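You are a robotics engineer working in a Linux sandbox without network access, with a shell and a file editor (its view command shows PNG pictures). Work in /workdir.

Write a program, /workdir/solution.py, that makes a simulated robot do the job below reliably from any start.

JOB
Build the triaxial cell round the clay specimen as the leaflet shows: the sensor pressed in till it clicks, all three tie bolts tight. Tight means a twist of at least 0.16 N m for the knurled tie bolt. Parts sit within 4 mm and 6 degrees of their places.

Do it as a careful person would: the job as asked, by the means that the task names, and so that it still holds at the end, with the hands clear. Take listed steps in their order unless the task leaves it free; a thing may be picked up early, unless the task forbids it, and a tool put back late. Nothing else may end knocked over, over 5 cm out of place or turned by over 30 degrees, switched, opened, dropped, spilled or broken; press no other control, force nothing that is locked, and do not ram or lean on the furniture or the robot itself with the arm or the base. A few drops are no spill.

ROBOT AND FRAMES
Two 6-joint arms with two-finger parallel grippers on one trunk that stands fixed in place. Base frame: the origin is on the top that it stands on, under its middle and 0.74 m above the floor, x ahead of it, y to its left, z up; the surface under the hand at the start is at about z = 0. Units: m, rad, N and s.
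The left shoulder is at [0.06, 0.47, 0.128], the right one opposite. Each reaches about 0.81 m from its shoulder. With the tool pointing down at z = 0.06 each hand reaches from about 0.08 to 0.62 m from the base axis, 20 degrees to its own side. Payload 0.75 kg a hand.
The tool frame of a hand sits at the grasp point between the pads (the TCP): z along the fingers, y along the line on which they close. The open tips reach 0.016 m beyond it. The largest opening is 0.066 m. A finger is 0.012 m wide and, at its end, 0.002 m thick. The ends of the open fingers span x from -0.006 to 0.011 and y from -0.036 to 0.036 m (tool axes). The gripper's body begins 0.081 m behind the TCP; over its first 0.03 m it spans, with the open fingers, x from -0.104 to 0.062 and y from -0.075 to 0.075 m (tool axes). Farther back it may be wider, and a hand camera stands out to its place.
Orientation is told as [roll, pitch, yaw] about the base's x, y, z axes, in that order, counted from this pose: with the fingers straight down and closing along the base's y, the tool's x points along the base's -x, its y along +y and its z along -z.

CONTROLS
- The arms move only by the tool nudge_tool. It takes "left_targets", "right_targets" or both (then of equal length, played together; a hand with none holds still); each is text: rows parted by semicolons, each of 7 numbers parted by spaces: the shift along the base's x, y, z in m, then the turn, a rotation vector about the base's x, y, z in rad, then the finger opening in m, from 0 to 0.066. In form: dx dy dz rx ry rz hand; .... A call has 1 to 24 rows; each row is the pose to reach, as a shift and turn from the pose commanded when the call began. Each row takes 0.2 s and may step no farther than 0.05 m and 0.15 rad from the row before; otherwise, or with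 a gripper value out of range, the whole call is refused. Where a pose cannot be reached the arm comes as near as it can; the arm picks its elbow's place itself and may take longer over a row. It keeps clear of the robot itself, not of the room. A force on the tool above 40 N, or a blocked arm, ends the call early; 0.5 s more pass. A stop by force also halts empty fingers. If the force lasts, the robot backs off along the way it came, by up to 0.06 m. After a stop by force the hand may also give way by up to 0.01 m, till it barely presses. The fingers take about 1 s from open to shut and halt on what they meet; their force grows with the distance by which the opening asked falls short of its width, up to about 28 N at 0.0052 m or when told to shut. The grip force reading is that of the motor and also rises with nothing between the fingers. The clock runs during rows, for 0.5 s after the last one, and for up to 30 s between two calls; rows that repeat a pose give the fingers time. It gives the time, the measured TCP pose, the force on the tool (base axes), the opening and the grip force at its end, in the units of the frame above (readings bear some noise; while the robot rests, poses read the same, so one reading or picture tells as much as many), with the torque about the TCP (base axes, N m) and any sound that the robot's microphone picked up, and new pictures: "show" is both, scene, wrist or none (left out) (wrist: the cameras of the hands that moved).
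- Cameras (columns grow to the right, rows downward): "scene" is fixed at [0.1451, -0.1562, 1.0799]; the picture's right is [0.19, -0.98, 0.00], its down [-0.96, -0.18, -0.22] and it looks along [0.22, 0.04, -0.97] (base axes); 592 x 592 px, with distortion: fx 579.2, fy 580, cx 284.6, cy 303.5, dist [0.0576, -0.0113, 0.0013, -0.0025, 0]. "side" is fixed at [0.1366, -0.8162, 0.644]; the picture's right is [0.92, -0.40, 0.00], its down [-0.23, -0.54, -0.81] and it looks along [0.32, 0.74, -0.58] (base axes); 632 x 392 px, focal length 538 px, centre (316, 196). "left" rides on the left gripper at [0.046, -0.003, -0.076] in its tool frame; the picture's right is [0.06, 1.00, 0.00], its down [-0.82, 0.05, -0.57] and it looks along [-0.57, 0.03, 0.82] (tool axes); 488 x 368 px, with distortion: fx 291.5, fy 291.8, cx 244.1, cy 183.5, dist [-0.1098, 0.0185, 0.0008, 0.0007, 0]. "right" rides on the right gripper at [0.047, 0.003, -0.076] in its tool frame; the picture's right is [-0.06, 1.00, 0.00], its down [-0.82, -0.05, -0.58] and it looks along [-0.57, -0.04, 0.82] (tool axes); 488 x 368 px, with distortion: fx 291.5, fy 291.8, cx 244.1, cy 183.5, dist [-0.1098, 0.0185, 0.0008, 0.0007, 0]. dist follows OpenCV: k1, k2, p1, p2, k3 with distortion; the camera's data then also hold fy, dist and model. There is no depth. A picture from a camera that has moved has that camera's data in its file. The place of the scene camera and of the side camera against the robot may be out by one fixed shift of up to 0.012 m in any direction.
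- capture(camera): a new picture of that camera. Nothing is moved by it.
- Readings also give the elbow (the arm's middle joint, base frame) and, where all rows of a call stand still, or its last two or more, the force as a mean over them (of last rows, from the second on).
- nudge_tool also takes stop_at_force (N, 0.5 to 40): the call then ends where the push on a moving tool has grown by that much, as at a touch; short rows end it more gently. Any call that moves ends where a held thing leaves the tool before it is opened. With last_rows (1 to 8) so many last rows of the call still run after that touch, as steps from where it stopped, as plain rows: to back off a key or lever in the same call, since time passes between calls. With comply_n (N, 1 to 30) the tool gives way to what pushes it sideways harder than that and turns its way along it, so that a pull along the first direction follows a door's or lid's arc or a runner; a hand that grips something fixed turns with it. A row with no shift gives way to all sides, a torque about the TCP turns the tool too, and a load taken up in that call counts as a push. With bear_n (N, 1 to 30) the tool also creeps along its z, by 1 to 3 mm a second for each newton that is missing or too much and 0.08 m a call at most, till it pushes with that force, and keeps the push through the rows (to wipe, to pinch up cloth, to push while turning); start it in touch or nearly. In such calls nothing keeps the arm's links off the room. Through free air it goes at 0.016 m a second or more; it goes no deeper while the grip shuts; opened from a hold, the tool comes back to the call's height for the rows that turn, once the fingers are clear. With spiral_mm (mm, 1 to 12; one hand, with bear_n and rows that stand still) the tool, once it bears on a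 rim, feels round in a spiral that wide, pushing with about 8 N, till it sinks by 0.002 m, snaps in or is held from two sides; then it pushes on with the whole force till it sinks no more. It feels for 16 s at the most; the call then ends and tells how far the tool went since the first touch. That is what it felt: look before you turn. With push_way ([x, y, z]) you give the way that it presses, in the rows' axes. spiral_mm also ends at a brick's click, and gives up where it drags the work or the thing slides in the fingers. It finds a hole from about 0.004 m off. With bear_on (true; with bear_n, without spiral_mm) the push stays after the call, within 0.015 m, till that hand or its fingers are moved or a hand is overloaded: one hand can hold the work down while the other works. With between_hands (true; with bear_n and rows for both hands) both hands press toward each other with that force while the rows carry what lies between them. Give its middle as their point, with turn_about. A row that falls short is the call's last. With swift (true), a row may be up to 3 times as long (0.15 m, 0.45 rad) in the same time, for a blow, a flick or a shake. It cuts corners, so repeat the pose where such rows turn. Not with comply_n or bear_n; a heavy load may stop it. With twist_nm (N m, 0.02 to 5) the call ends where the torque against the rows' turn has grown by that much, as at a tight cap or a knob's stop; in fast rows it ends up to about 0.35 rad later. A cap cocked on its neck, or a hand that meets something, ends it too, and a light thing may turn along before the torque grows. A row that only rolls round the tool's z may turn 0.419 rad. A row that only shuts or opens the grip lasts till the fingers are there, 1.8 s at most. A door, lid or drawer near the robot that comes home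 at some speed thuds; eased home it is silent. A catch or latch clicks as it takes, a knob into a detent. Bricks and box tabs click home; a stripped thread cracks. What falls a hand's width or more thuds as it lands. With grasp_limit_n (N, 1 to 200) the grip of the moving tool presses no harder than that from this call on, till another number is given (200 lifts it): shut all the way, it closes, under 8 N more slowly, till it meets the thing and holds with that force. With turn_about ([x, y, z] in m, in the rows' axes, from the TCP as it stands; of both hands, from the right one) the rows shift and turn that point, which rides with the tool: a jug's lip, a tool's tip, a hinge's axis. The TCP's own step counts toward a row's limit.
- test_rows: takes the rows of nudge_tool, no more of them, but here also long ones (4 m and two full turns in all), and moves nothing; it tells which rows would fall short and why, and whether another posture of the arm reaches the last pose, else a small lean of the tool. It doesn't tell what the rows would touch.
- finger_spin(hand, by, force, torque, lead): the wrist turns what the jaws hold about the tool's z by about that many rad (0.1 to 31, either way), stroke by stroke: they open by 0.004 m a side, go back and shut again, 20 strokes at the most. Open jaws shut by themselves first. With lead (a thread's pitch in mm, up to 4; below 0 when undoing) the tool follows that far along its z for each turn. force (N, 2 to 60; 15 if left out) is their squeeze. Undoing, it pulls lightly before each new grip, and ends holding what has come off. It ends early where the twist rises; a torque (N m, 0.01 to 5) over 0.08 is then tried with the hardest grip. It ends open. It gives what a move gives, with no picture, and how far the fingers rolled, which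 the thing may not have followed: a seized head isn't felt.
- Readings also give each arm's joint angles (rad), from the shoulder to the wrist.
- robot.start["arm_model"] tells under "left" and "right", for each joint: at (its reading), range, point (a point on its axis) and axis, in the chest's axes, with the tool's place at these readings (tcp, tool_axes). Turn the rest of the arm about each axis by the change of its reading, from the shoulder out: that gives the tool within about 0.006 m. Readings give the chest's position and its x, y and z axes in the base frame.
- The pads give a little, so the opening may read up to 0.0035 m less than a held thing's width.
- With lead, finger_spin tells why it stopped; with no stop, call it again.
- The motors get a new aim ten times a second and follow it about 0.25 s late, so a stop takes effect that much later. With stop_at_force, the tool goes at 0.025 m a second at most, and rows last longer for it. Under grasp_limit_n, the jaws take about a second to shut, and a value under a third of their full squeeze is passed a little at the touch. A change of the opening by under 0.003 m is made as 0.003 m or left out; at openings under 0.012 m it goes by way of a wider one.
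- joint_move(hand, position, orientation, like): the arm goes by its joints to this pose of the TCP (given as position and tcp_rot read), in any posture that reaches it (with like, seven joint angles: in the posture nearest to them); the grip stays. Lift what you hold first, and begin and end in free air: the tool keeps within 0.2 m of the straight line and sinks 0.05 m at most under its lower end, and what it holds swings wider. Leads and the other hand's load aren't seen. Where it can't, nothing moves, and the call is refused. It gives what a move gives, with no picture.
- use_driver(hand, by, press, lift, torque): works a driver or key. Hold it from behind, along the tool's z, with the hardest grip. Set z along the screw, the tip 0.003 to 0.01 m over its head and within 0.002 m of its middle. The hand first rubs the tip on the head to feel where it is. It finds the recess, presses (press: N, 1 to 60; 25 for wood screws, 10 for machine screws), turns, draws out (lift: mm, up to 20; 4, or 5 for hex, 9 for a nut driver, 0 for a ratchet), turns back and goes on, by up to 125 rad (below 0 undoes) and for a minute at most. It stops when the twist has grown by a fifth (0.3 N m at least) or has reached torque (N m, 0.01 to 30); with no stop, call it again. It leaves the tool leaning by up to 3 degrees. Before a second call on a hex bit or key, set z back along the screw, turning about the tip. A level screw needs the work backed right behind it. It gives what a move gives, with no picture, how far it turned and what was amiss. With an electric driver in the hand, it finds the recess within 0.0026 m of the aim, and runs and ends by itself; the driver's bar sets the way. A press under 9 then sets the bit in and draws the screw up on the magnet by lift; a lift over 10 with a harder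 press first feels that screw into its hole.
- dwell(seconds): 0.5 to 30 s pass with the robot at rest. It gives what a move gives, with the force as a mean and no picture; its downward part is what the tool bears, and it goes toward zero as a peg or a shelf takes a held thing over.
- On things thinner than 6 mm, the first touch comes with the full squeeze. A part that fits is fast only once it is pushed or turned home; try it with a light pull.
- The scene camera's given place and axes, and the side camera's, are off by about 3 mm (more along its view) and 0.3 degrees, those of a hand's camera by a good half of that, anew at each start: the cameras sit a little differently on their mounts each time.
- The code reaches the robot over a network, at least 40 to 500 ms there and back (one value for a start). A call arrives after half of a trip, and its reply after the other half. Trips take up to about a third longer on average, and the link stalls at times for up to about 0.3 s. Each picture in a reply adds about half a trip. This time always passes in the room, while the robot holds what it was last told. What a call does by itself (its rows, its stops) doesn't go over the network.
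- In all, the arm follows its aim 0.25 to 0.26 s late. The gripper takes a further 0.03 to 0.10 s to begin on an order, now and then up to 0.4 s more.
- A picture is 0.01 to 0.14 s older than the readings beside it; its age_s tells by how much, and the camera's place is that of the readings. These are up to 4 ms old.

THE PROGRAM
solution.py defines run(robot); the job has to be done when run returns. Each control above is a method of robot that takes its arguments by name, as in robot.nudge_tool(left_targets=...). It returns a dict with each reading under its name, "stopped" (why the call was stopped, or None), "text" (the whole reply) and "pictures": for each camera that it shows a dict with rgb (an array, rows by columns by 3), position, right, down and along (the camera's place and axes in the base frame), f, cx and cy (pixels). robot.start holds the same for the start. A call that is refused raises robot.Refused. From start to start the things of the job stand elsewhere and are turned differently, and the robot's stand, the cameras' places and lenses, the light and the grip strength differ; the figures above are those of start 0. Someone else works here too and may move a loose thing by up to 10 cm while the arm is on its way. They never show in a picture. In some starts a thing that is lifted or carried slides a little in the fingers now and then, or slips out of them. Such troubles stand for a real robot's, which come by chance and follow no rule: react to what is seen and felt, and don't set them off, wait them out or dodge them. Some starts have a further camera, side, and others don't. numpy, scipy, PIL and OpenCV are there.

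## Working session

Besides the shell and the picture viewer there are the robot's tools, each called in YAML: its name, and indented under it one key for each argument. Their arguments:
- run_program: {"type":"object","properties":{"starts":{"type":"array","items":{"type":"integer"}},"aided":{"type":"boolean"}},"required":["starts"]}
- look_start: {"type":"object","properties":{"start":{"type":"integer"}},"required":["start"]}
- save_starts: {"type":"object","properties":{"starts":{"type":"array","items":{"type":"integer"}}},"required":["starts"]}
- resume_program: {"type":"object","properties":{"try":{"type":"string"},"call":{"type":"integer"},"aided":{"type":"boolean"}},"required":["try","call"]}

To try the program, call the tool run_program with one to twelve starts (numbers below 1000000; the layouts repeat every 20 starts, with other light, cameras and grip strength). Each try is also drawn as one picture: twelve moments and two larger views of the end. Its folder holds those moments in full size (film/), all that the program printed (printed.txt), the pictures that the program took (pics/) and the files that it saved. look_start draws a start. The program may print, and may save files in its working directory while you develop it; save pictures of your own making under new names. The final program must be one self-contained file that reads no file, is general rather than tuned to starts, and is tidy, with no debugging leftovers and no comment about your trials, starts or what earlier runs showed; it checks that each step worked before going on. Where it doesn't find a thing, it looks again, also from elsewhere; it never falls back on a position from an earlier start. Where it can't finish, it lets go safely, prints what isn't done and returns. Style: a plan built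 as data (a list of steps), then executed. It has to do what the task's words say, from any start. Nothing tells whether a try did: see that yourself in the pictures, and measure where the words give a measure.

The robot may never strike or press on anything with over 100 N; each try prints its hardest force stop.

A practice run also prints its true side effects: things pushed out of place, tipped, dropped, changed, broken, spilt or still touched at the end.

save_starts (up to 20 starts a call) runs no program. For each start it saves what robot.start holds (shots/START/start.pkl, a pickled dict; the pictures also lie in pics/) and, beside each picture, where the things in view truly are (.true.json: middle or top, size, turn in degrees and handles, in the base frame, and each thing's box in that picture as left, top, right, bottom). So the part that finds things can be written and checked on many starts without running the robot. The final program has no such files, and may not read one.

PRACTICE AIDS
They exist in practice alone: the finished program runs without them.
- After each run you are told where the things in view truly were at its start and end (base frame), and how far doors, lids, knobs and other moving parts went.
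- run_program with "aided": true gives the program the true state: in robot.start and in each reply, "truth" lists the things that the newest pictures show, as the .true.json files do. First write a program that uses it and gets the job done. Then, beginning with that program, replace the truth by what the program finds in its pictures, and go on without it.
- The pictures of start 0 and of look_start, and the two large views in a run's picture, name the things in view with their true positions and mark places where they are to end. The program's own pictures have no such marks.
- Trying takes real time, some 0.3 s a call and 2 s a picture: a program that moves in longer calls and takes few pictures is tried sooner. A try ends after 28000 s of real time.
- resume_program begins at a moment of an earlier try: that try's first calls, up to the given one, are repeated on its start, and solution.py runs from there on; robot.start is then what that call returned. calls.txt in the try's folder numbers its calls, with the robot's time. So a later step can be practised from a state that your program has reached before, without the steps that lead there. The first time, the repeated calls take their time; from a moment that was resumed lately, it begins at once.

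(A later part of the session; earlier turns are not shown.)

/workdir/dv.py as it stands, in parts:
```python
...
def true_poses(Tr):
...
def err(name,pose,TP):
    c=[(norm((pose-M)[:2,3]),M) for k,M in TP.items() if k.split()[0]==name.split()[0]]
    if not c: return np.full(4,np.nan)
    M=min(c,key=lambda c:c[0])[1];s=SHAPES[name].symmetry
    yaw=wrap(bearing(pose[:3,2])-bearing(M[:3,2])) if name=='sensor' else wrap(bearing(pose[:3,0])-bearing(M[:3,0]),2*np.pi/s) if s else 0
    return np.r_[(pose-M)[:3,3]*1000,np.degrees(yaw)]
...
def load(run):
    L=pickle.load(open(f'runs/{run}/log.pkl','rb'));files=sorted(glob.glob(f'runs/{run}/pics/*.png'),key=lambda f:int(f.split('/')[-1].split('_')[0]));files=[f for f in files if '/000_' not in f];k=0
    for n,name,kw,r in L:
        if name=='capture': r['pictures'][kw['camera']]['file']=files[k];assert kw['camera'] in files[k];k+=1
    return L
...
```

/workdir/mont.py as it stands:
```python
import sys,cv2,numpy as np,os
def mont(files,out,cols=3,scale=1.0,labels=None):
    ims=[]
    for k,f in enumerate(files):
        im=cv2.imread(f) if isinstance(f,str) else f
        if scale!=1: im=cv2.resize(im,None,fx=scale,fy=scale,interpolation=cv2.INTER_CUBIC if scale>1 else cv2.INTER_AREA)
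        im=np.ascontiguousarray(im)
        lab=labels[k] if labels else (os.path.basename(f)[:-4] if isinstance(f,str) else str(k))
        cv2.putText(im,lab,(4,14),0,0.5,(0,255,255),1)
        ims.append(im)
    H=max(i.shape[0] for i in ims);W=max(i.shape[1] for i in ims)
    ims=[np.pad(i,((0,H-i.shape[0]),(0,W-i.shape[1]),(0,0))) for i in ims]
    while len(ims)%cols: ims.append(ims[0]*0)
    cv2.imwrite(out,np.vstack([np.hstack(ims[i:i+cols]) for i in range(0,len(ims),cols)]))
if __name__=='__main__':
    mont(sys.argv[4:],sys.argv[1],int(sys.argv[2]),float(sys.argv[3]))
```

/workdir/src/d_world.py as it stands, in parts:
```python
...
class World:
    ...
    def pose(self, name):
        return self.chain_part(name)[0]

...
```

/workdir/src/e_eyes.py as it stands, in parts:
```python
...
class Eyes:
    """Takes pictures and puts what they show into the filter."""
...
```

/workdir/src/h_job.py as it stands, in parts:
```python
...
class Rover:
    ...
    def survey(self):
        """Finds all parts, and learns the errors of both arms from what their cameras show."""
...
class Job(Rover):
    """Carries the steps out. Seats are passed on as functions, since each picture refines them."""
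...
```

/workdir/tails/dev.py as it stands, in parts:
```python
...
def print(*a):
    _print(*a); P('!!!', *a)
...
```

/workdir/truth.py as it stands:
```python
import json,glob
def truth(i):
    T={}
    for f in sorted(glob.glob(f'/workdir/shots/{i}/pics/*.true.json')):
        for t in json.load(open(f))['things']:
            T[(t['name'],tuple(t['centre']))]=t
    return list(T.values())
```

View /workdir/v/a.png

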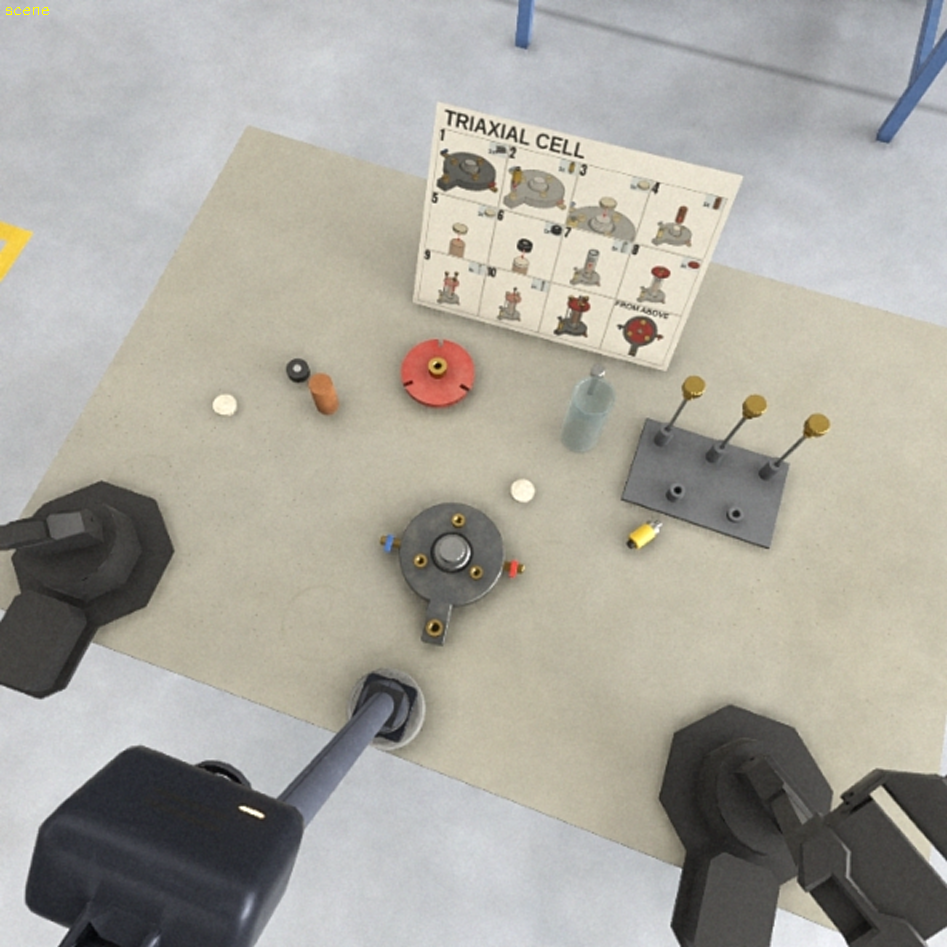

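```bash
cd /workdir; cat > rp.py <<'E'
"""replay a logged run through the current code as long as the kinds of calls agree"""
from dv import *
class Done(Exception): pass
class Rob:
    class Refused(Exception): pass
    def __init__(s,run):
        s.L=load(run);s.k=0;s.start=s.L[0][3];s.n=0
    def __getattr__(s,name):
        def call(**kw):
            s.k+=1
            while s.k<len(s.L) and s.L[s.k][1]=='dwell' and name!='dwell': s.k+=1
            if s.k>=len(s.L): raise Done('end')
            s.n,nm,k0,r=s.L[s.k]
            if nm!=name or k0.get('camera')!=kw.get('camera'): raise Done(f'diverged at {s.n}: {nm} vs {name}')
            if nm=='capture': p=r['pictures'][kw['camera']];return {'pictures':{kw['camera']:dict(p,rgb=cv2.imread(p['file'])[...,::-1])}}
            return r
        return call
if __name__=='__main__':
    import sys
    run=sys.argv[1];rob=Rob(run);job=Job(rob);TP=true_poses(truth(int(run.split('t')[-1])%20))
    f=Eyes.find
    def find(self,name,views,*a):
        r=f(self,name,views,*a);w=self.world
        print(rob.n,'find',name,len(views),(w.pose(name)[:3,3]*1000,err(name,w.pose(name),TP)) if r else 'MISS',flush=True);return r
    Eyes.find=find
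    try: job.survey()
    except (Done,Trouble) as e: print(e)
E
timeout 500 python3 rp.py 025_start215
```

```text
7 find leaflet 1 (array([630.5,  -5.7,   0. ]), array([nan, nan, nan, nan]))
7 find base 1 (array([243.5,  -1.2,  -0. ]), array([16.3,  7.1, -0. , -0.8]))
7 find rack 1 (array([ 516.7, -314.3,   -0. ]), array([nan, nan, nan, nan]))
7 find head 1 (array([506.9, 120.6,  -0. ]), array([11.9,  9.6, -0. , -0. ]))
7 find clay 1 (array([403.7, 263.9,  -0. ]), array([12.7,  8.9, -0. ,  0. ]))
7 find sensor 1 (array([ 362.3, -247.4,   11.8]), array([11.3, 12.6, -0.2, -2.2]))
7 find stone 1 1 (array([369.1, -63. ,  -0. ]), array([13.1, 11. , -0. ,  0. ]))
7 find stone 2 1 (array([347.8, 408.5,  -0. ]), array([12.8,  8.5, -0. ,  0. ]))
7 find cap 1 (array([438.9, 326.8,  -0. ]), array([11.9,  8.8, -0. ,  0. ]))
45 find tube 17 (array([ 483.4, -117.6,   -0. ]), array([ 9.4, 10.4, -0. ,  0. ]))
45 find ram 17 (array([ 557.4, -112.1,   -0. ]), array([ 8.4, 10.9, -0. ,  0. ]))
47 find stone 2 18 MISS
50 find stone 2 19 MISS
52 find stone 2 20 MISS
55 find stone 2 21 MISS
57 find stone 2 22 MISS
60 find stone 2 23 MISS
63 find stone 2 24 MISS
65 find stone 2 25 MISS
65 find stone 2 25 MISS
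67 find stone 2 26 MISS
69 find stone 2 27 MISS
71 find stone 2 28 MISS
74 find stone 2 29 MISS
76 find stone 2 30 MISS
the stone 2 is nowhere to be seen
```

```bash
cd /workdir && wc -l src/*.py && cat src/h_job.py
```

```text
   162 src/a_geometry.py
   196 src/b_shapes.py
   250 src/c_view.py
   156 src/d_world.py
   222 src/e_eyes.py
   244 src/f_planner.py
   163 src/g_arms.py
   541 src/h_job.py
  1934 total


# ---------------------------------------------------------------- the plan

# The seat is given in the frame of what the part is on; the approach lists the offsets through which it comes in.
Step = namedtuple('Step', 'work part on seat approach')


def plan():
    """The steps of the leaflet. All three bolts are started before the first is made tight."""
    def step(work, part, seat, approach=(), on='base'):
        return Step(work, part, on, shift(seat * MM), np.reshape(approach, (-1, 3)) * MM)

    bolts = [(f'bolt {k + 1}', insert, level(bearing(insert))) for k, insert in enumerate(INSERTS)]
    return [step('press in', 'sensor', PORT + 18 * Z, [26 * Z, 17 * Z]),
            step('stack', 'stone 1', PEDESTAL_TOP * Z, [18 * Z, 8 * Z]),
            step('stack', 'clay', 50 * Z, [18 * Z, 8 * Z]),
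            step('stack', 'stone 2', 120 * Z, [18 * Z, 8 * Z]),
            step('stack', 'cap', 128 * Z, [18 * Z, 8 * Z]),
            step('fit', 'tube', GASKET_TOP * Z, [134 * Z, 60 * Z, 13 * Z]),
            step('fit', 'head', 150 * Z, [22 * Z, 13 * Z]),
            *[step('start', bolt, insert - 4 * Z, [out * outward + 11 * Z for out in (24, 17, 8, 0)])
              for bolt, insert, outward in bolts],
            *[step('tighten', bolt, insert - 10 * Z) for bolt, insert, _ in bolts],
            step('fit', 'ram', -6 * Z, [60 * Z, 49 * Z], on='head')]


# ---------------------------------------------------------------- getting about and searching

# Where each hand looks at first: the point (mirrored for the right hand), the heading and the tilt in degrees.
SWEEP = [('base', 0, 10), ('base', 50, -10), ('base', -50, 0), ((0.48, 0.12), 0, 0), ((0.52, 0.38), 20, 0),
         ((0.28, 0.42), 80, -15), ((0.16, 0.24), -70, -15), ((0.15, 0.05), -20, -10)]
SURVEY_HEIGHT = 0.23


class Rover:
    """Takes the arms about the table, and keeps track of where the parts are."""

    def __init__(self, robot):
        self.world = World(robot.start)
        self.arms, self.planner = Arms(robot, self.world), Planner(self.world)
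        self.eyes = Eyes(self.world, self.arms)

    def travel(self, hand, route):
        stopped = self.arms.drive(hand, route)
        if stopped:
            raise Trouble(f'the {hand} arm was stopped on its way: {stopped}')

    def park(self, hand):
        goal = from_polar(hand, [0.6 * np.sign(SHOULDER[hand][1]), 0.24, 0.3, 0, 0, 0])
        if gap(self.world.tool(hand), goal)[0] > 0.02:
            self.go(hand, goal, may_park=False)

    def go(self, hand, goal, may_park=True):
        """Goes to a frame by a clear way. If there is none the other arm leaves, and a narrower way will do."""
        try:
            route = self.planner.route(hand, goal)
        except Trouble:
            if may_park:
                self.park(OTHER[hand])
                return self.go(hand, goal, may_park=False)
            route = self.planner.route(hand, goal, 0.4 * WAY_MARGIN)
        self.travel(hand, route)

    def make_room(self, hand, tools):
        """Sends the other arm away if this one would come near it at these frames."""
        (centres, radii), (others, sizes) = self.planner.balls(hand, tools), self.planner.balls(OTHER[hand])
        if (cdist(centres, others) - radii[:, None] - sizes).min() < ARM_MARGIN + WAY_MARGIN:
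            self.park(OTHER[hand])

    def lend_eye(self, hand, target, tools):
        """Has the other hand watch a point from the side, clear of this arm's frames. Gives the cameras to use."""
        helper, planner = OTHER[hand], self.planner
        busy = planner.balls(hand, np.vstack([tools, self.world.tool(hand)[None]]))
        options = planner.viewpoints(helper, target, (0.15, 0.19, 0.24, 0.3, 0.37))
        sights = (options @ self.world.value[helper, 'lens'])[:, :3, 3] - target
        own = (tools[-1] @ self.world.value[hand, 'lens'])[:3, 3] - target
        alike = (sights @ own / norm(sights, axis=1) / norm(own)) ** 2
        rays = target + np.linspace(0.2, 1, 9)[:, None, None] * sights
        room = (cdist(rays.reshape(-1, 3), busy[0]) - busy[1]).min(1).reshape(9, len(sights))
        screened = (room.min(0) < 12 * MM) + 0.7 * (self.world.solids().distance(rays).min(0) < 5 * MM)
        far_from_now = joint_length(self.world.angles_for(helper, options) - self.world.angles[helper])
        costs = (5 * norm(sights, axis=1) + 1.5 * alike + 2 * screened + 0.7 * far_from_now
                 + 1.5 * np.abs(sights[:, 2] / norm(sights, axis=1) - 0.5))
        with suppress(Trouble):
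            self.travel(helper, planner.route(helper, planner.first_clear(helper, options, costs, busy)))
            return [hand, helper]
        self.make_room(hand, tools)
        return [hand]

    def look_at(self, hand, target, heading, tilt, distances=(0.3, 0.36, 0.42)):
        """A picture of a point from high up, as nearly with that heading and tilt as can be; None if out of reach."""
        tools = self.planner.viewpoints(hand, target, distances, SURVEY_HEIGHT)
        _, _, height, headings, tilts, _ = to_polar(hand, tools).T
        costs = np.abs(headings - np.radians(heading)) + 2 * np.abs(tilts - np.radians(tilt)) + 4 * height
        with suppress(Trouble):
            self.go(hand, self.planner.first_clear(hand, tools, costs, None))
            return self.eyes.look(hand)

    def find(self, name, views, ways, hints=()):
        """Finds a part in pictures; with the rack come the bolts that stand in it."""
        if self.eyes.find(name, views, ways, hints) and name == 'rack':
            for k, socket in enumerate(BOLT_SOCKETS):
                pose = self.world.pose('rack') @ shift(np.r_[socket, RACK_TOP] * MM)
                self.world.add(f'bolt {k + 1}', BOLT, pose, spread([4, 4, 0.3], [5, 5, 0]))
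                for view in self.eyes.recall(views):
                    self.eyes.track(view, f'bolt {k + 1}')

    def search(self, name, views, ways, hints=()):
        """Looks for a part from one place after another, first round the hints, till a close look bears a find out."""
        places = list(table_grid(0.2, (0.13, -0.45), (0.6, 0.4)))
        if hints:
            near = hints[0][:3, 3] * (X + Y)
            places = [near, near] + sorted(places, key=lambda place: norm(place - near))
        for attempt, place in enumerate(places):
            if name not in self.world.shape:
                self.find(name, views, ways, hints if attempt < 4 else ())
            found = name in self.world.shape
            place = carry(self.world.pose(name), SHAPES[name].spots[0].point)[0] if found else place
            hand = min(HANDS, key=lambda hand: norm(place - SHOULDER[hand]))
            view = self.look_at(hand, place, (0, 60, -60)[attempt % 3], -10, (0.24, 0.3, 0.36))
            if view:
                views.append(view)
                if found and self.eyes.evidence(view, name, self.world.pose(name))[0] > 0.05:
                    return
            self.world.forget(name)
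        raise Trouble(f'the {name} is nowhere to be seen')

    def survey(self):
        """Finds all parts, and learns the errors of both arms from what their cameras show."""
        world = self.world
        for hand in HANDS:
            self.arms.anchor(hand)
            self.park(hand)
        views = [self.eyes.view('scene')]
        wanted = ['leaflet'] + [name for name in SHAPES if name != 'leaflet' and SHAPES[name] is not BOLT]
        for name in wanted:
            if name not in FAINT:
                self.find(name, views, [name == 'sensor'])
        if 'base' not in world.shape:
            self.search('base', views, [False])
        for hand in HANDS:
            side = np.sign(SHOULDER[hand][1])
            for point, heading, tilt in SWEEP:
                target = world.pose('base')[:3, 3] if point == 'base' else np.array([point[0], side * point[1], 0.02])
                views += filter(None, [self.look_at(hand, target, side * heading, tilt)])
        for name in wanted:
            if name not in world.shape:
                self.find(name, views, [name == 'sensor'])
        for name in wanted[1:]:
            votes = [self.eyes.evidence(view, name, world.pose(name))[0]
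                     for view in self.eyes.recall(views) if name in world.shape]
            if sum(votes) < 0.8 and not (name == 'rack' and votes):
                self.search(name, views, [name == 'sensor'])

    def find_again(self, name, hints=()):
        """For a part that is not where it was thought to be."""
        hints = [self.world.pose(name), *hints]
        self.world.forget(name)
        ways = [False, True] if name.split()[0] in LONG_PARTS else [False]
        self.search(name, [self.eyes.look('scene')], ways, hints)

    def check_table(self):
        """Finds those loose parts again that have gone missing from the pictures."""
        self.eyes.look('scene')
        for name in SHAPES:
            loose = name not in SCENERY and not self.world.holder[name]
            if loose and (name not in self.world.shape or self.eyes.missed[name] > 2):
                self.find_again(name)


# ---------------------------------------------------------------- the job

ATTEMPTS = 6
GUIDED, UNGUIDED = 3.5 * MM, 1.4 * MM       # how far aside a part may seem to land, if its seat centres it and if not
TABLE_APPROACH = np.outer([LIFT, LIFT - 4 * MM], Z)
THREAD_LEAD = 1 * MM / (2 * np.pi)
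FREE_TURN, FULL_TURN, MOST_TURN = 34, 40, 62       # rad; a started bolt has about six turns to go
SHORT_STROKE, PROOF_TURN = 1.3, 3.6


class Job(Rover):
    """Carries the steps out. Seats are passed on as functions, since each picture refines them."""

    def __init__(self, robot):
        super().__init__(robot)
        self.busy, self.width = None, 0        # the hand that is round a part, and the part's width there
        self.origin = {}                       # where each part was taken from
        self.fast = set()                      # the parts that no longer come out of their seats
        self.turned = Counter()                # how far each bolt has been turned
        self.works = {'stack': self.stand, 'fit': self.stand, 'press in': self.press_in,
                      'start': self.start, 'tighten': self.tighten}

    # ---- taking and letting go

    def holds(self):
        return abs(self.world.opening[self.busy] - self.width) < 4 * MM

    def see(self, name, cameras):
        """Looks with these cameras; says whether one of them shows the part."""
        return any([self.eyes.look(camera).seen[name] for camera in cameras])

    def see_held(self, name, cameras, moved=CREEP):
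        """Measures how a part sits in the hand."""
        if not self.holds():
            raise Trouble(f'the {name} has left the hand')
        self.world.loosen(name, moved, self.world.pads(name))
        self.see(name, cameras)

    def is_fast(self, name):
        """Whether a held part is fast in its seat: the sensor once it has clicked, a bolt if it stays at a light pull."""
        world, arms, hand = self.world, self.arms, self.busy
        if SHAPES[name] is SENSOR and ('snap' in arms.heard or 'click' in arms.heard):
            self.fast.add(name)
        if SHAPES[name] is BOLT:
            before = world.tool(hand)
            arms.line(hand, shift(7 * MM * Z) @ before, 0.003, free=False)
            if self.holds() and (world.tool(hand) - before)[2, 3] < 3.5 * MM:
                self.fast.add(name)
                arms.line(hand, before, 0.003, free=False)
        return name in self.fast

    def reach_for(self, name, choice):
        """Brings the open fingers round a part, looking on the way."""
        world, arms, hand, shape = self.world, self.arms, choice.hand, SHAPES[name]
        above_part = axis_ends(shape)[1, 2] - shape.grip.height + 14 * MM

        def backed_off(distance):
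            return world.pose(name) @ choice.grasp @ shift(-distance * Z)

        self.make_room(hand, np.array([backed_off(0), backed_off(STAND_OFF), shift(LIFT * Z) @ backed_off(0)]))
        self.planner.tried[hand].append(backed_off(0))
        arms.jaws[hand] = choice.opening
        self.go(hand, backed_off(STAND_OFF))
        self.busy, self.width, expected = hand, choice.width, world.pose(name)
        for distance, then in ((STAND_OFF, above_part), (above_part, 0), (0, None)):
            if self.eyes.look(hand).seen[name] is False or gap(expected, world.pose(name))[0] > 12 * MM:
                raise Trouble(f'the {name} is not where it was')
            if distance < STAND_OFF:
                arms.settle(hand, backed_off(distance), 1.2 * MM, free=distance > 0)
            if then is not None and arms.line(hand, backed_off(then), free=then > 0):
                raise Trouble(f'the hand was stopped on its way to the {name}')

    def shut(self, name):
        self.arms.grip(self.busy, 0, grasp_limit_n=SHAPES[name].grip.squeeze)
        if not self.holds():
            raise Trouble(f'the fingers have missed the {name}')

    def take(self, step, choice):
        name, hand = step.part, choice.hand
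        self.reach_for(name, choice)
        self.shut(name)
        if name not in self.origin or not self.is_near_seat(step):
            self.origin[name] = self.world.pose(name)
        self.world.grasp(name, hand)
        if self.is_near_seat(step):
            self.back_out(step)
        else:
            self.arms.line(hand, shift(LIFT * Z) @ self.world.tool(hand), free=False)
        self.see_held(name, [hand], GIVE)

    def withdraw(self):
        """Draws the open hand back along its fingers, as far as the arm gets."""
        hand, self.busy = self.busy, None
        tools = self.world.tool(hand) @ shift(-np.linspace(0, STAND_OFF, 15)[:, None] * Z)
        self.arms.line(hand, tools[np.cumprod(self.planner.ease(hand, tools[1:]) > -0.02).sum()])
        self.arms.jaws[hand] = WIDE_OPEN

    def let_go(self, name):
        self.arms.grip(self.busy, release_opening(SHAPES[name]))
        self.world.hand_over(name, None)
        self.world.loosen(name, spread(0.7, [12, 12, 5]))
        self.world.loosen('base', SHOVE / 3)
        self.withdraw()

    # ---- bringing a part to a seat

    def seat(self, step):
        """Where a part is to go. A bolt comes in lined up with its slot in the head plate."""
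        seat = self.world.pose(step.on) @ step.seat
        if step.work == 'start':
            way = min(carry(inv(seat) @ self.world.pose('head'), SLOTS * MM), key=lambda way: norm(way[:2]))
            seat = seat @ exp6(np.r_[0 * Z, np.cross(Z, way / norm(way))])
        return seat

    def approach(self, step):
        return step.approach @ self.world.pose(step.on)[:3, :3].T

    def misses(self, name, pose):
        """How far the lower and the upper end of a part are from where a pose has them."""
        ends = axis_ends(SHAPES[name])
        return carry(self.world.pose(name), ends) - carry(pose, ends)

    def is_near_seat(self, step):
        ways = np.vstack([self.approach(step), 0 * Z])
        return norm(self.misses(step.part, self.seat(step))[0] - ways, axis=1).min() < 40 * MM

    def tool_for(self, name, pose):
        return pose @ inv(self.world.value[name])

    def hover(self, name, seat, way, cameras, within=1.2 * MM):
        """Holds a part at an offset from its seat, correcting by what the cameras show."""
        for _ in range(3):
            ends = carry(self.world.value[name], axis_ends(SHAPES[name]))
            self.arms.settle(self.busy, self.tool_for(name, shift(way) @ seat()), within, ends)
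            self.see_held(name, cameras)
            miss = stray(self.misses(name, shift(way) @ seat()))
            if miss < 1.2 * within:
                return
        if miss > 3.5 * MM:
            raise Trouble(f'the {name} cannot be held true to its seat')

    def bring(self, name, seat, approach):
        """Carries a held part through the offsets of its approach. Gives the cameras that watch it there."""
        tools = self.tool_for(name, shift(np.vstack([approach, 0 * Z])) @ seat())
        cameras = self.lend_eye(self.busy, seat()[:3, 3] + approach[0, 2] / 2.5 * Z, tools)
        above = shift(12 * MM * Z) @ tools[0]
        self.go(self.busy, above if self.planner.ease(self.busy, above) > 0.02 else tools[0])
        self.see_held(name, cameras)
        for k, way in enumerate(approach):
            if self.eyes.missed['base'] > 2:
                raise Trouble('the base is not where it was')
            self.hover(name, seat, way, cameras, (1.2 if k else 2.5) * MM)
        return cameras

    def lower(self, name, seat, hover, cameras, proud=1.2 * MM, aside=GUIDED):
        """Lowers a part till it stands on its seat. If it lands beside it, it is lifted and lowered anew."""
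        beyond = 1.5 * MM
        for attempt in range(8):
            above = self.misses(name, seat())[:, 2].min()
            for height in [*np.arange(above - 14 * MM, 4 * MM, -14 * MM), -beyond]:
                self.arms.line(self.busy, self.tool_for(name, shift(height * Z) @ seat()), 0.005, free=False)
                if self.misses(name, seat())[:, 2].min() > height + 6 * MM:
                    break
            self.see_held(name, cameras, GIVE if aside == GUIDED else CREEP)
            misses, eased_by = self.misses(name, seat()), 0.2 * MM * attempt
            above, twisted = misses[:, 2].min(), abs(log6(inv(seat()) @ self.world.pose(name))[5])
            centred = norm(misses[0, :2]) < aside + eased_by and twisted * BOLT_CIRCLE * MM < UNGUIDED + eased_by
            if centred and above < proud + 0.3 * beyond:
                return
            if centred and above < proud + 4 * MM and beyond < 4 * MM:
                beyond = min(beyond + above, 5 * MM)
                continue
            if self.is_fast(name):
                return
            rise = hover[2] - self.misses(name, seat())[:, 2].min()
            self.arms.line(self.busy, shift(rise * Z) @ self.world.tool(self.busy), free=False)
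            self.see_held(name, cameras[:1], GIVE)
            self.hover(name, seat, hover, cameras)
            beyond = 1.5 * MM
        raise Trouble(f'the {name} does not go down on its seat')

    def back_out(self, step):
        """Takes a held part back through the offsets of its approach."""
        if self.is_fast(step.part):
            self.let_go(step.part)
            raise Trouble(f'the {step.part} is already fast in its seat')
        ways = np.vstack([self.approach(step), 0 * Z])
        now = self.misses(step.part, self.seat(step))[0]
        start = self.world.tool(self.busy)
        nearest = norm(ways - now, axis=1).argmin()
        for way in ways[:min(nearest + 1, len(ways) - 1)][::-1]:
            self.arms.line(self.busy, shift(way - ways[nearest] + (ways[nearest] - now) * Z) @ start, 0.007, free=False)

    def put_down(self, name, spot):
        """Sets a held part down away from the cell."""
        cameras = self.bring(name, lambda: spot, TABLE_APPROACH)
        self.lower(name, lambda: spot, TABLE_APPROACH[-1], cameras, proud=2 * MM)
        self.let_go(name)
        self.see(name, cameras)

    def fetch(self, step, turning=0):
        """Takes a part, by way of the table if no one grasp will do, and holds it over its seat."""
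        name, planner, world = step.part, self.planner, self.world
        task = self.seat(step), self.approach(step), turning
        for stopovers in range(2 * (not world.in_hand(name))):
            endings = planner.endings(name, world.pose(name), *task)
            choice = planner.choose(name, world.pose(name), endings)
            if choice.cost < np.inf:
                self.take(step, choice)
                break
            if stopovers:
                raise Trouble(f'no hand can bring the {name} to its place')
            choice, spot = planner.stopover(name, endings)
            self.take(step, choice)
            self.put_down(name, spot)
        turned = planner.best_turn(name, *task)

        def seat():
            return self.seat(step) @ turned

        return seat, self.bring(name, seat, task[1])

    # ---- the kinds of work

    def stand(self, step):
        name = step.part
        seat, cameras = self.fetch(step)
        self.lower(name, seat, step.approach[-1], cameras, aside=UNGUIDED if step.work == 'stack' else GUIDED)
        self.let_go(name)
        if not self.see(name, cameras):
            raise Trouble(f'the {name} is not to be seen on its seat')
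        if norm(self.misses(name, seat())[0]) > 2.7 * MM or gap(seat(), self.world.pose(name))[1] > 0.07:
            raise Trouble(f'the {name} does not sit true')
        self.world.hand_over(name, 'base')

    def press_in(self, step):
        """Presses the sensor into its port, harder each time, till it clicks."""
        name, forces = step.part, [15, 19, 23]
        if name not in self.fast:
            seat, cameras = self.fetch(step)
            self.lower(name, seat, step.approach[-1], cameras, proud=4 * MM)
            while not self.is_fast(name):
                if not forces:
                    raise Trouble(f'the {name} has not clicked')
                self.arms.push(self.busy, -forces.pop(0) * Z, self.world.pose(name)[:3, 3])
                self.world.loosen('base', SHOVE)
                self.see_held(name, cameras, GIVE)
            self.let_go(name)
            self.see(name, cameras)
        self.world.hand_over(name, 'base')

    def pin(self, step):
        """A bolt whose thread has caught stands on the axis of its insert."""
        world = self.world
        height = (inv(world.pose('base')) @ world.pose(step.part))[2, 3]
        world.add(step.part, BOLT, shift(step.seat[:3, 3] * (X + Y) + height * Z), spread([0.3, 0.3, 2], [2, 2, 0]), 'base')
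        world.loosen('base', SHOVE)
        world.loosen('head', spread([0.5, 0.5, 0.1], [2, 2, 15]))

    def start(self, step):
        """Puts a bolt in and turns it till its thread has caught, which a light pull tells."""
        name, world, arms = step.part, self.world, self.arms
        if name in self.fast:
            return self.pin(step)
        seat, cameras = self.fetch(step, turning=2)
        hand = self.busy
        for _ in range(3):
            self.lower(name, seat, step.approach[-1], cameras, proud=1.5 * MM)
            axis, grasp = seat(), inv(seat()) @ world.tool(hand)
            angle = self.planner.swing(hand, name, axis, grasp, 2.5)
            arms.circle(hand, shift(-2 * MM * Z) @ axis, grasp, -angle, free=False)
            caught = self.is_fast(name)
            if caught:
                self.pin(step)
                arms.grip(hand, release_opening(BOLT))
            arms.circle(hand, shift(3 * MM * Z) @ axis, rigid(turn(Z, -angle)) @ grasp, angle, free=caught)
            if caught:
                self.withdraw()
                if self.see(name, cameras):
                    return
                self.fast.remove(name)
                raise Trouble(f'the {name} does not stand in its insert')
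            self.see_held(name, cameras, GIVE)
        raise Trouble(f'the thread of the {name} does not catch')

    def stroke(self, name, grasp, angle):
        """Grips a bolt, turns it, lets go and swings back. Gives the angle that the hand went through."""
        world, arms, hand = self.world, self.arms, self.busy
        arms.settle(hand, world.pose(name) @ grasp, 1.2 * MM)
        self.shut(name)
        axis = world.pose(name)
        arms.circle(hand, axis, grasp, -angle, free=False)
        arms.grip(hand, release_opening(BOLT))
        made = angle / 2 - wrap(bearing((inv(axis) @ world.tool(hand))[:3, 1]) - bearing(grasp[:3, 1]) + angle / 2)
        arms.circle(hand, axis, rigid(turn(Z, -made)) @ grasp, made, 0.021)
        world.loosen(name, spread([0, 0, 0.2 + 0.15 * made], 0))
        world.loosen('base', SHOVE)
        return made

    def tighten(self, step):
        """Runs a bolt down in long strokes and ends with short ones, since long slipping would drag the base.

        It is tight once it is down and sinks no more: the fingers then slip, which takes about twice the twist asked.
        """
        name, world, history = step.part, self.world, []
        self.pin(step)
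        choice, arc = self.planner.choose_for_turning(name, self.seat(step))
        tools = world.pose(name) @ rigid(turn(Z, np.linspace(-arc, 0, 10))) @ choice.grasp
        cameras = self.lend_eye(choice.hand, carry(world.pose(name), BOLT.grip.floor * Z)[0], tools)
        self.reach_for(name, choice)
        while self.turned[name] < MOST_TURN:
            angle = min(arc, max(FREE_TURN - self.turned[name], SHORT_STROKE))
            made = self.stroke(name, choice.grasp, angle)
            self.turned[name] += made
            if made < 0.15 or not self.see(name, cameras):
                raise Trouble(f'the {name} cannot be followed on its way down')
            height = self.misses(name, self.seat(step))[0, 2]
            history.append((self.turned[name], height))
            earlier = [before for turned, before in history if turned < self.turned[name] - PROOF_TURN]
            at_rest = earlier and earlier[-1] - height < 0.4 * THREAD_LEAD * PROOF_TURN
            if at_rest and self.turned[name] > FULL_TURN and height < 4 * MM:
                return self.withdraw()
        raise Trouble(f'the {name} does not get tight')

    # ---- trying again

    def recover(self, step, put_back):
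        """After trouble, gets the hand clear. A part that is still held is backed out, and put back if asked."""
        name, world, hand = step.part, self.world, self.busy
        if world.in_hand(name) and self.holds():
            if self.is_near_seat(step):
                self.back_out(step)
            if put_back:
                self.put_down(name, self.origin[name])
            return
        if world.in_hand(name):
            world.hand_over(name, None)
        if hand:
            self.arms.grip(hand, release_opening(SHAPES[name]))
            self.withdraw()
        if step.work != 'tighten':
            self.find_again(name, [self.origin.get(name, world.pose(name)), self.seat(step)])

    def carry_out(self, step):
        """Says whether the step could be done. If not, the hands end empty."""
        for attempt in range(ATTEMPTS):
            try:
                if attempt:
                    self.recover(step, put_back=attempt % 2 == 0)
                self.check_table()
                self.works[step.work](step)
                return True
            except Trouble as trouble:
                print(f'{step.work} {step.part}: {trouble}')
        with suppress(Trouble):
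            self.recover(step, put_back=True)
        return False


def run(robot):
    job, steps = Job(robot), plan()
    try:
        job.survey()
        while steps and job.carry_out(steps[0]):
            steps.pop(0)
        for hand in HANDS:
            job.park(hand)
    except Trouble as trouble:
        print(trouble)
    print('Not done: ' + ', '.join(f'{step.work} {step.part}' for step in steps) if steps else 'The cell is built.')
```

```bash
cd /workdir && cat src/c_view.py
```

```text
# ---------------------------------------------------------------- pictures

# Mean and spread of log(red / green), log(blue / green) and log(green), all against the table's.
COLOURS = {
    'red': ((0.65, -0.03, -0.52), (0.16, 0.10, 0.35)),
    'clay': ((0.38, -0.31, -0.50), (0.09, 0.12, 0.40)),
    'brass': ((0.16, -0.48, -0.18), (0.08, 0.18, 0.40)),
    'yellow': ((0.10, -0.85, 0.15), (0.09, 0.30, 0.26)),
    'stone': ((0.01, -0.02, 0.30), (0.04, 0.06, 0.11)),
    'black': ((-0.01, 0.06, -0.92), (0.06, 0.09, 0.28)),
    'iron': ((-0.03, 0.08, -0.42), (0.045, 0.06, 0.24)),
    'steel': ((-0.02, 0.06, -0.06), (0.035, 0.035, 0.30)),
    'shaft': ((-0.01, 0.0, -0.50), (0.045, 0.06, 0.20)),
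    'glass': ((-0.09, 0.06, -0.05), (0.05, 0.04, 0.20)),
    'paper': ((0.01, 0.0, 0.18), (0.04, 0.05, 0.14)),
}
TO_CONTRAST = np.array([[1 / 3, 1 / 3, 1 / 3], [1.22, -1.22, 0], [0.71, 0.71, -1.41]], np.float32)
DIRECTIONS = 8
Outline = namedtuple('Outline', 'points tangents outward')


def outline(shape, eye, focal):
    """Points on the edges of a shape as seen from the eye, about three pixels apart."""
    def count(length, at, least, most):
        return int(np.clip(length * focal / norm(eye - at) / 3, least, most))

    pieces = []
    for x, y, low, high, radius, edges in shape.drums:
        axis = np.array([x, y, 0])
        facing, distance = bearing(eye - axis), norm((eye - axis)[:2])
        for letter, height in (('t', high), ('b', low)):
            if letter in edges:
                out = ring(1, 0, count(2 * np.pi * radius, axis + height * Z, 10, 90), facing + 0.05)
                pieces.append((axis + height * Z + radius * out, np.cross(Z, out), out))
        if 's' in edges and distance > 1.3 * radius:
            number = count((high - low) * distance / norm(eye - axis - high * Z), axis + high * Z, 2, 30)
            heights = low + (high - low) * (np.arange(number) + 0.7) / (number + 0.4)
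            for side in (-1, 1):
                out = np.tile(level(facing + side * np.arccos(radius / distance)), (number, 1))
                pieces.append((axis + heights[:, None] * Z + radius * out, np.tile(Z, (number, 1)), out))
    for start, end in shape.lines:
        number = count(norm(end - start), start, 2, 25)
        points = start + (np.arange(number)[:, None] + 1) / (number + 1) * (end - start)
        pieces.append((points, np.tile((end - start) / norm(end - start), (number, 1)), 0 * points))
    return Outline(*map(np.vstack, zip(*pieces)))


class View:
    """One picture: its lens, its edges and colours, and where the robot is in the way."""

    def __init__(self, camera, picture):
        self.camera, self.rgb = camera, np.array(picture['rgb'], np.uint8)
        self.focal = np.array([picture['f'], picture.get('fy', picture['f'])])
        self.centre = np.array([picture['cx'], picture['cy']])
        self.distortion = picture.get('dist', np.zeros(5))
        self.contrast = cv2.GaussianBlur(np.float32(self.rgb), (0, 0), 0.6) @ TO_CONTRAST.T
        self.size = np.array(self.rgb.shape[1::-1])
        self.open_depth = np.pad(np.full(self.size[::-1] - 6, 9, np.float32), 3)
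        self.table, self.angles, self.seen = np.zeros(3), None, {}

    def project(self, points):
        """The pixels of points given in the camera's frame."""
        depth = np.maximum(points[..., 2], 1e-3)
        x, y = np.clip(points[..., 0] / depth, -2, 2), np.clip(points[..., 1] / depth, -2, 2)
        k1, k2, p1, p2, k3 = self.distortion
        square = x * x + y * y
        scale = 1 + square * (k1 + square * (k2 + square * k3))
        return np.stack([x * scale + 2 * p1 * x * y + p2 * (square + 2 * x * x),
                         y * scale + 2 * p2 * x * y + p1 * (square + 2 * y * y)], -1) * self.focal + self.centre

    def at(self, image, pixels):
        column, row = np.moveaxis(np.clip(pixels + 0.5, 0, self.size - 1).astype(int), -1, 0)
        return image[row, column]

    def block_out(self, centres, radii, margin):
        """Marks what a group of balls, given in the camera's frame, hides."""
        points = (centres[:, None] + radii[:, None, None] * ring(1, 0, 8)).reshape(-1, 3)
        points = points[np.abs(points[:, :2]).max(1) < 2 * (points[:, 2] - 0.004)]
        if len(points) > 2:
            mask = np.zeros(self.open_depth.shape, np.uint8)
            hull = cv2.convexHull(self.project(points).round().astype(np.int32))
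            cv2.polylines(cv2.fillConvexPoly(mask, hull, 1), [hull], True, 1, 2 * margin + 1)
            np.minimum(self.open_depth, points[:, 2].min() - radii.max(), out=self.open_depth, where=mask > 0)

    def shows(self, points):
        return (points[..., 2] > 0.03) & (points[..., 2] < self.at(self.open_depth, self.project(points)))

    def resolves(self, points):
        """From afar a hand's camera looks too flatly over the table to be trusted."""
        return norm(points, axis=-1) < (0.58 if self.camera in HANDS else np.inf)

    @cached_property
    def colours(self):
        red, green, blue = np.moveaxis(np.log(cv2.GaussianBlur(np.float32(self.rgb), (0, 0), 0.9) + 4), -1, 0)
        return np.stack([red - green, blue - green, green], -1)

    def likeness(self, colour, pixels):
        """From 0 to 1, how much these pixels have a colour, or with a minus sign before its name, have it not."""
        mean, sigma = COLOURS[colour.lstrip('-')]
        like = np.exp(-(((self.at(self.colours, pixels) - self.table - mean) / sigma) ** 2).sum(-1) / 4)
        return 1 - like if colour[0] == '-' else like

    @cached_property
    def edge_maps(self):
        """How strongly each pixel lies on an edge that faces each of some directions."""
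        across, down = cv2.Sobel(self.contrast, -1, 1, 0) / 8, cv2.Sobel(self.contrast, -1, 0, 1) / 8
        xx, xy, yy = (across * across).sum(-1), (across * down).sum(-1), (down * down).sum(-1)
        strengths = np.array([np.sqrt(np.abs(c * c * xx + 2 * c * s * xy + s * s * yy))
                              for c, s, _ in ring(1, 0, 2 * DIRECTIONS)[:DIRECTIONS].astype(np.float32)])
        strengths = np.clip(strengths - 0.75 * np.roll(strengths, DIRECTIONS // 2, 0) - 0.5, 0, 7) / 7
        return np.uint8([255 * cv2.GaussianBlur(strength, (0, 0), 1.0) for strength in strengths])

    def best_shift(self, pixels, normals, reach):
        """The shift in the picture that lays an outline best on edges, and its score."""
        if len(pixels) > 150:
            keep = np.linspace(0, len(pixels) - 1, 150).astype(int)
            pixels, normals = pixels[keep], normals[keep]
        steps = np.arange(-reach, reach + 1, 1 + reach // 25)
        facing = np.round(bearing(normals) * DIRECTIONS / np.pi).astype(int) % DIRECTIONS
        columns, rows = (np.clip(pixels[:, k, None] + steps + 0.5, 0, self.size[k] - 1).astype(int) for k in (0, 1))
        scores = self.edge_maps[facing[:, None, None], rows[:, :, None], columns[:, None, :]].mean(0) / 255
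        scores *= 1 - 0.1 * (steps[:, None] ** 2 + steps ** 2) / reach ** 2
        row, column = np.unravel_index(scores.argmax(), scores.shape)
        return scores.max(), steps[[column, row]]

    def nearest_edges(self, pixels, normals, reach):
        """Along each normal, the offset of the likeliest edge and its strength."""
        steps = np.arange(-reach - 1, reach + 1.1, 0.5)
        profile = 0
        for aside in (-1, 0, 1):
            grid = (pixels + aside * normals[:, ::-1] * [1, -1])[:, None] + steps[:, None] * normals[:, None]
            profile = profile + cv2.remap(self.contrast, grid.astype(np.float32), None, cv2.INTER_LINEAR,
                                          borderMode=cv2.BORDER_REPLICATE) / 3
        slope = norm(profile[:, 2:] - profile[:, :-2], axis=-1)
        before, here, after, steps = slope[:, :-2], slope[:, 1:-1], slope[:, 2:], steps[2:-2]
        merit = np.where((here > before) & (here >= after), np.sqrt(here) * np.exp(-(steps / reach) ** 2), 0)
        best = np.arange(len(pixels)), merit.argmax(1)
        bend = np.minimum(before[best] - 2 * here[best] + after[best], -1e-6)
        offset = np.clip(0.25 * (before[best] - after[best]) / bend, -0.5, 0.5)
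        return steps[best[1]] + offset, np.where(merit[best] > 0, here[best], 0)


# ---------------------------------------------------------------- fitting a shape to a picture

Fit = namedtuple('Fit', 'frame weight pull support colour count')
NUDGES = np.array([exp6(step) for step in np.eye(6) * 1e-5])
FAINTEST_EDGE, EDGE_BIAS = 2.5, 0.2


class Fitter:
    """Lays a shape on a picture. Frames are the shape's in the camera's; the screens may hide parts of it."""

    def __init__(self, view, shape, screens):
        self.view, self.shape, self.screens = view, shape, screens
        self.itself = Solids([(shape, np.eye(4))])

    def unscreened(self, frame, points):
        points = carry(frame, points)
        return self.view.shows(points) & ~self.screens.hide(points, np.zeros(3), 1.5 * MM)

    def visible(self, frame):
        eye = inv(frame)[:3, 3]
        edges = outline(self.shape, eye, self.view.focal[0])
        keep = self.unscreened(frame, edges.points) & ~self.itself.hide(edges.points, eye, -0.2 * MM)
        return Outline(*(array[keep] for array in edges))

    def drawn(self, frame, edges):
        """Pixels and normals of an outline, and how its pixels move with each of the six numbers of the pose."""
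        pixels = self.view.project(carry(frame, edges.points))
        along = self.view.project(carry(frame, edges.points + 1e-4 * edges.tangents)) - pixels
        normals = along[:, ::-1] * [1, -1] / (norm(along, axis=1, keepdims=True) + 1e-12)
        motion = (self.view.project(carry(frame @ NUDGES, edges.points)) - pixels) / 1e-5
        return pixels, normals, np.moveaxis(motion, 0, -1)

    def rough(self, frame, edges, cov):
        """Searches the poses that the covariance allows: shifts in the picture, and the two chief changes of form."""
        pixels, normals, motion = self.drawn(frame, edges)
        root = np.linalg.cholesky(cov)
        reach = int(np.clip(3 * norm(motion.mean(0) @ root, 2), 3, 70))
        form = np.einsum('ni,nij->nj', normals, motion - motion.mean(0)) @ root
        grids = []
        for mode in np.linalg.svd(form, full_matrices=False)[2][:2]:
            steps = min(int(np.percentile(np.abs(form @ mode), 92) + 0.3), 4)
            grids.append([2.3 * k / (steps + 0.3) * root @ mode for k in range(-steps, steps + 1)])
        best = -1, pixels
        for first, second in itertools.product(*grids):
            tried = self.view.project(carry(frame @ exp6(first + second), edges.points))
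            tried += pixels.mean(0) - tried.mean(0)
            score, offset = self.view.best_shift(tried, normals, reach)
            score *= 1 - 0.015 * norm(np.linalg.solve(root, first + second)) ** 2
            if score > best[0]:
                best = score, tried + offset
        return best[1]

    def fit(self, guess, cov):
        """The pose that the edges and the guess give, with what the edges alone tell of it; None if out of sight."""
        frame, edges = guess, self.visible(guess)
        if len(edges.points) < 14:
            return None
        prior, targets = inv(cov), self.rough(guess, edges, cov)
        for reach in (0, 0, 4, 3, 2, 2):
            if reach in (4, 3):
                edges = self.visible(frame)
                if len(edges.points) < 14:
                    return None
            pixels, normals, motion = self.drawn(frame, edges)
            swell = (self.view.project(carry(frame, edges.points + 1e-5 * edges.outward)) - pixels) / 1e-5
            slopes = np.einsum('ni,nij->nj', normals, np.dstack([motion, swell]))
            if reach:
                offsets, strengths = self.view.nearest_edges(pixels, normals, reach)
                trust = np.clip((strengths - FAINTEST_EDGE) / 6, 0, 1)
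            else:
                offsets, trust = ((targets - pixels) * normals).sum(1), np.full(len(pixels), 0.25)
            step = np.zeros(7)
            for _ in range(4):
                weights = trust / (1 + ((offsets - slopes @ step) / (0.3 * reach or 50)) ** 2)
                weights *= 4 * min(1, 30 / (weights.sum() + 1e-9))
                told = slopes.T @ (slopes * weights[:, None]) + np.diag([0] * 6 + [(0.25 * MM) ** -2])
                pull = slopes.T @ (weights * offsets)
                step = np.linalg.solve(told + np.pad(prior, (0, 1)), pull - np.r_[prior @ log6(inv(guess) @ frame), 0])
            frame = frame @ exp6(step[:6])
        weight = told[:6, :6] - np.outer(told[6, :6], told[6, :6]) / told[6, 6]
        pixel = norm(frame[:3, 3]) / self.view.focal[0]
        floor = np.repeat([pixel, pixel / edges.points.std(0).max()], 3) * EDGE_BIAS
        soften = inv(np.eye(6) + weight * floor ** 2)
        on_edge = (np.abs(offsets - slopes @ step) < max(0.9, 0.35 * MM / pixel)) & (strengths > FAINTEST_EDGE + 1)
        return Fit(frame, soften @ weight, soften @ (pull - told @ step)[:6], on_edge.mean(), self.colour(frame), len(pixels))

    def better_turn(self, frame):
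        """For a round shape with slots, the turn about its axis that lays them clearly better on edges, or else 0."""
        edges = self.visible(frame)
        slots = Outline(*(array[~edges.outward.any(1)] for array in edges))

        def score(angle):
            return self.view.best_shift(*self.drawn(frame @ rigid(turn(Z, angle)), slots)[:2], 1)[0]

        if len(slots.points) < 20 or score(0) > 0.5:
            return 0
        best = max(np.arange(-0.25, 0.25, 0.01), key=score)
        return best if score(best) > max(score(0) + 0.2, 0.5) else 0

    def colour(self, frame):
        """How well the spots of the shape that are in sight have their colours."""
        own = [spot for spot in self.shape.spots if spot.colour[0] != '-']
        seen = self.unscreened(frame, np.reshape([spot.point for spot in own], (-1, 3)))
        likes = [self.view.likeness(spot.colour, self.view.project(carry(frame, spot.point)[0]))
                 for spot in itertools.compress(own, seen)]
        return np.mean(likes) if likes else 0.5
```

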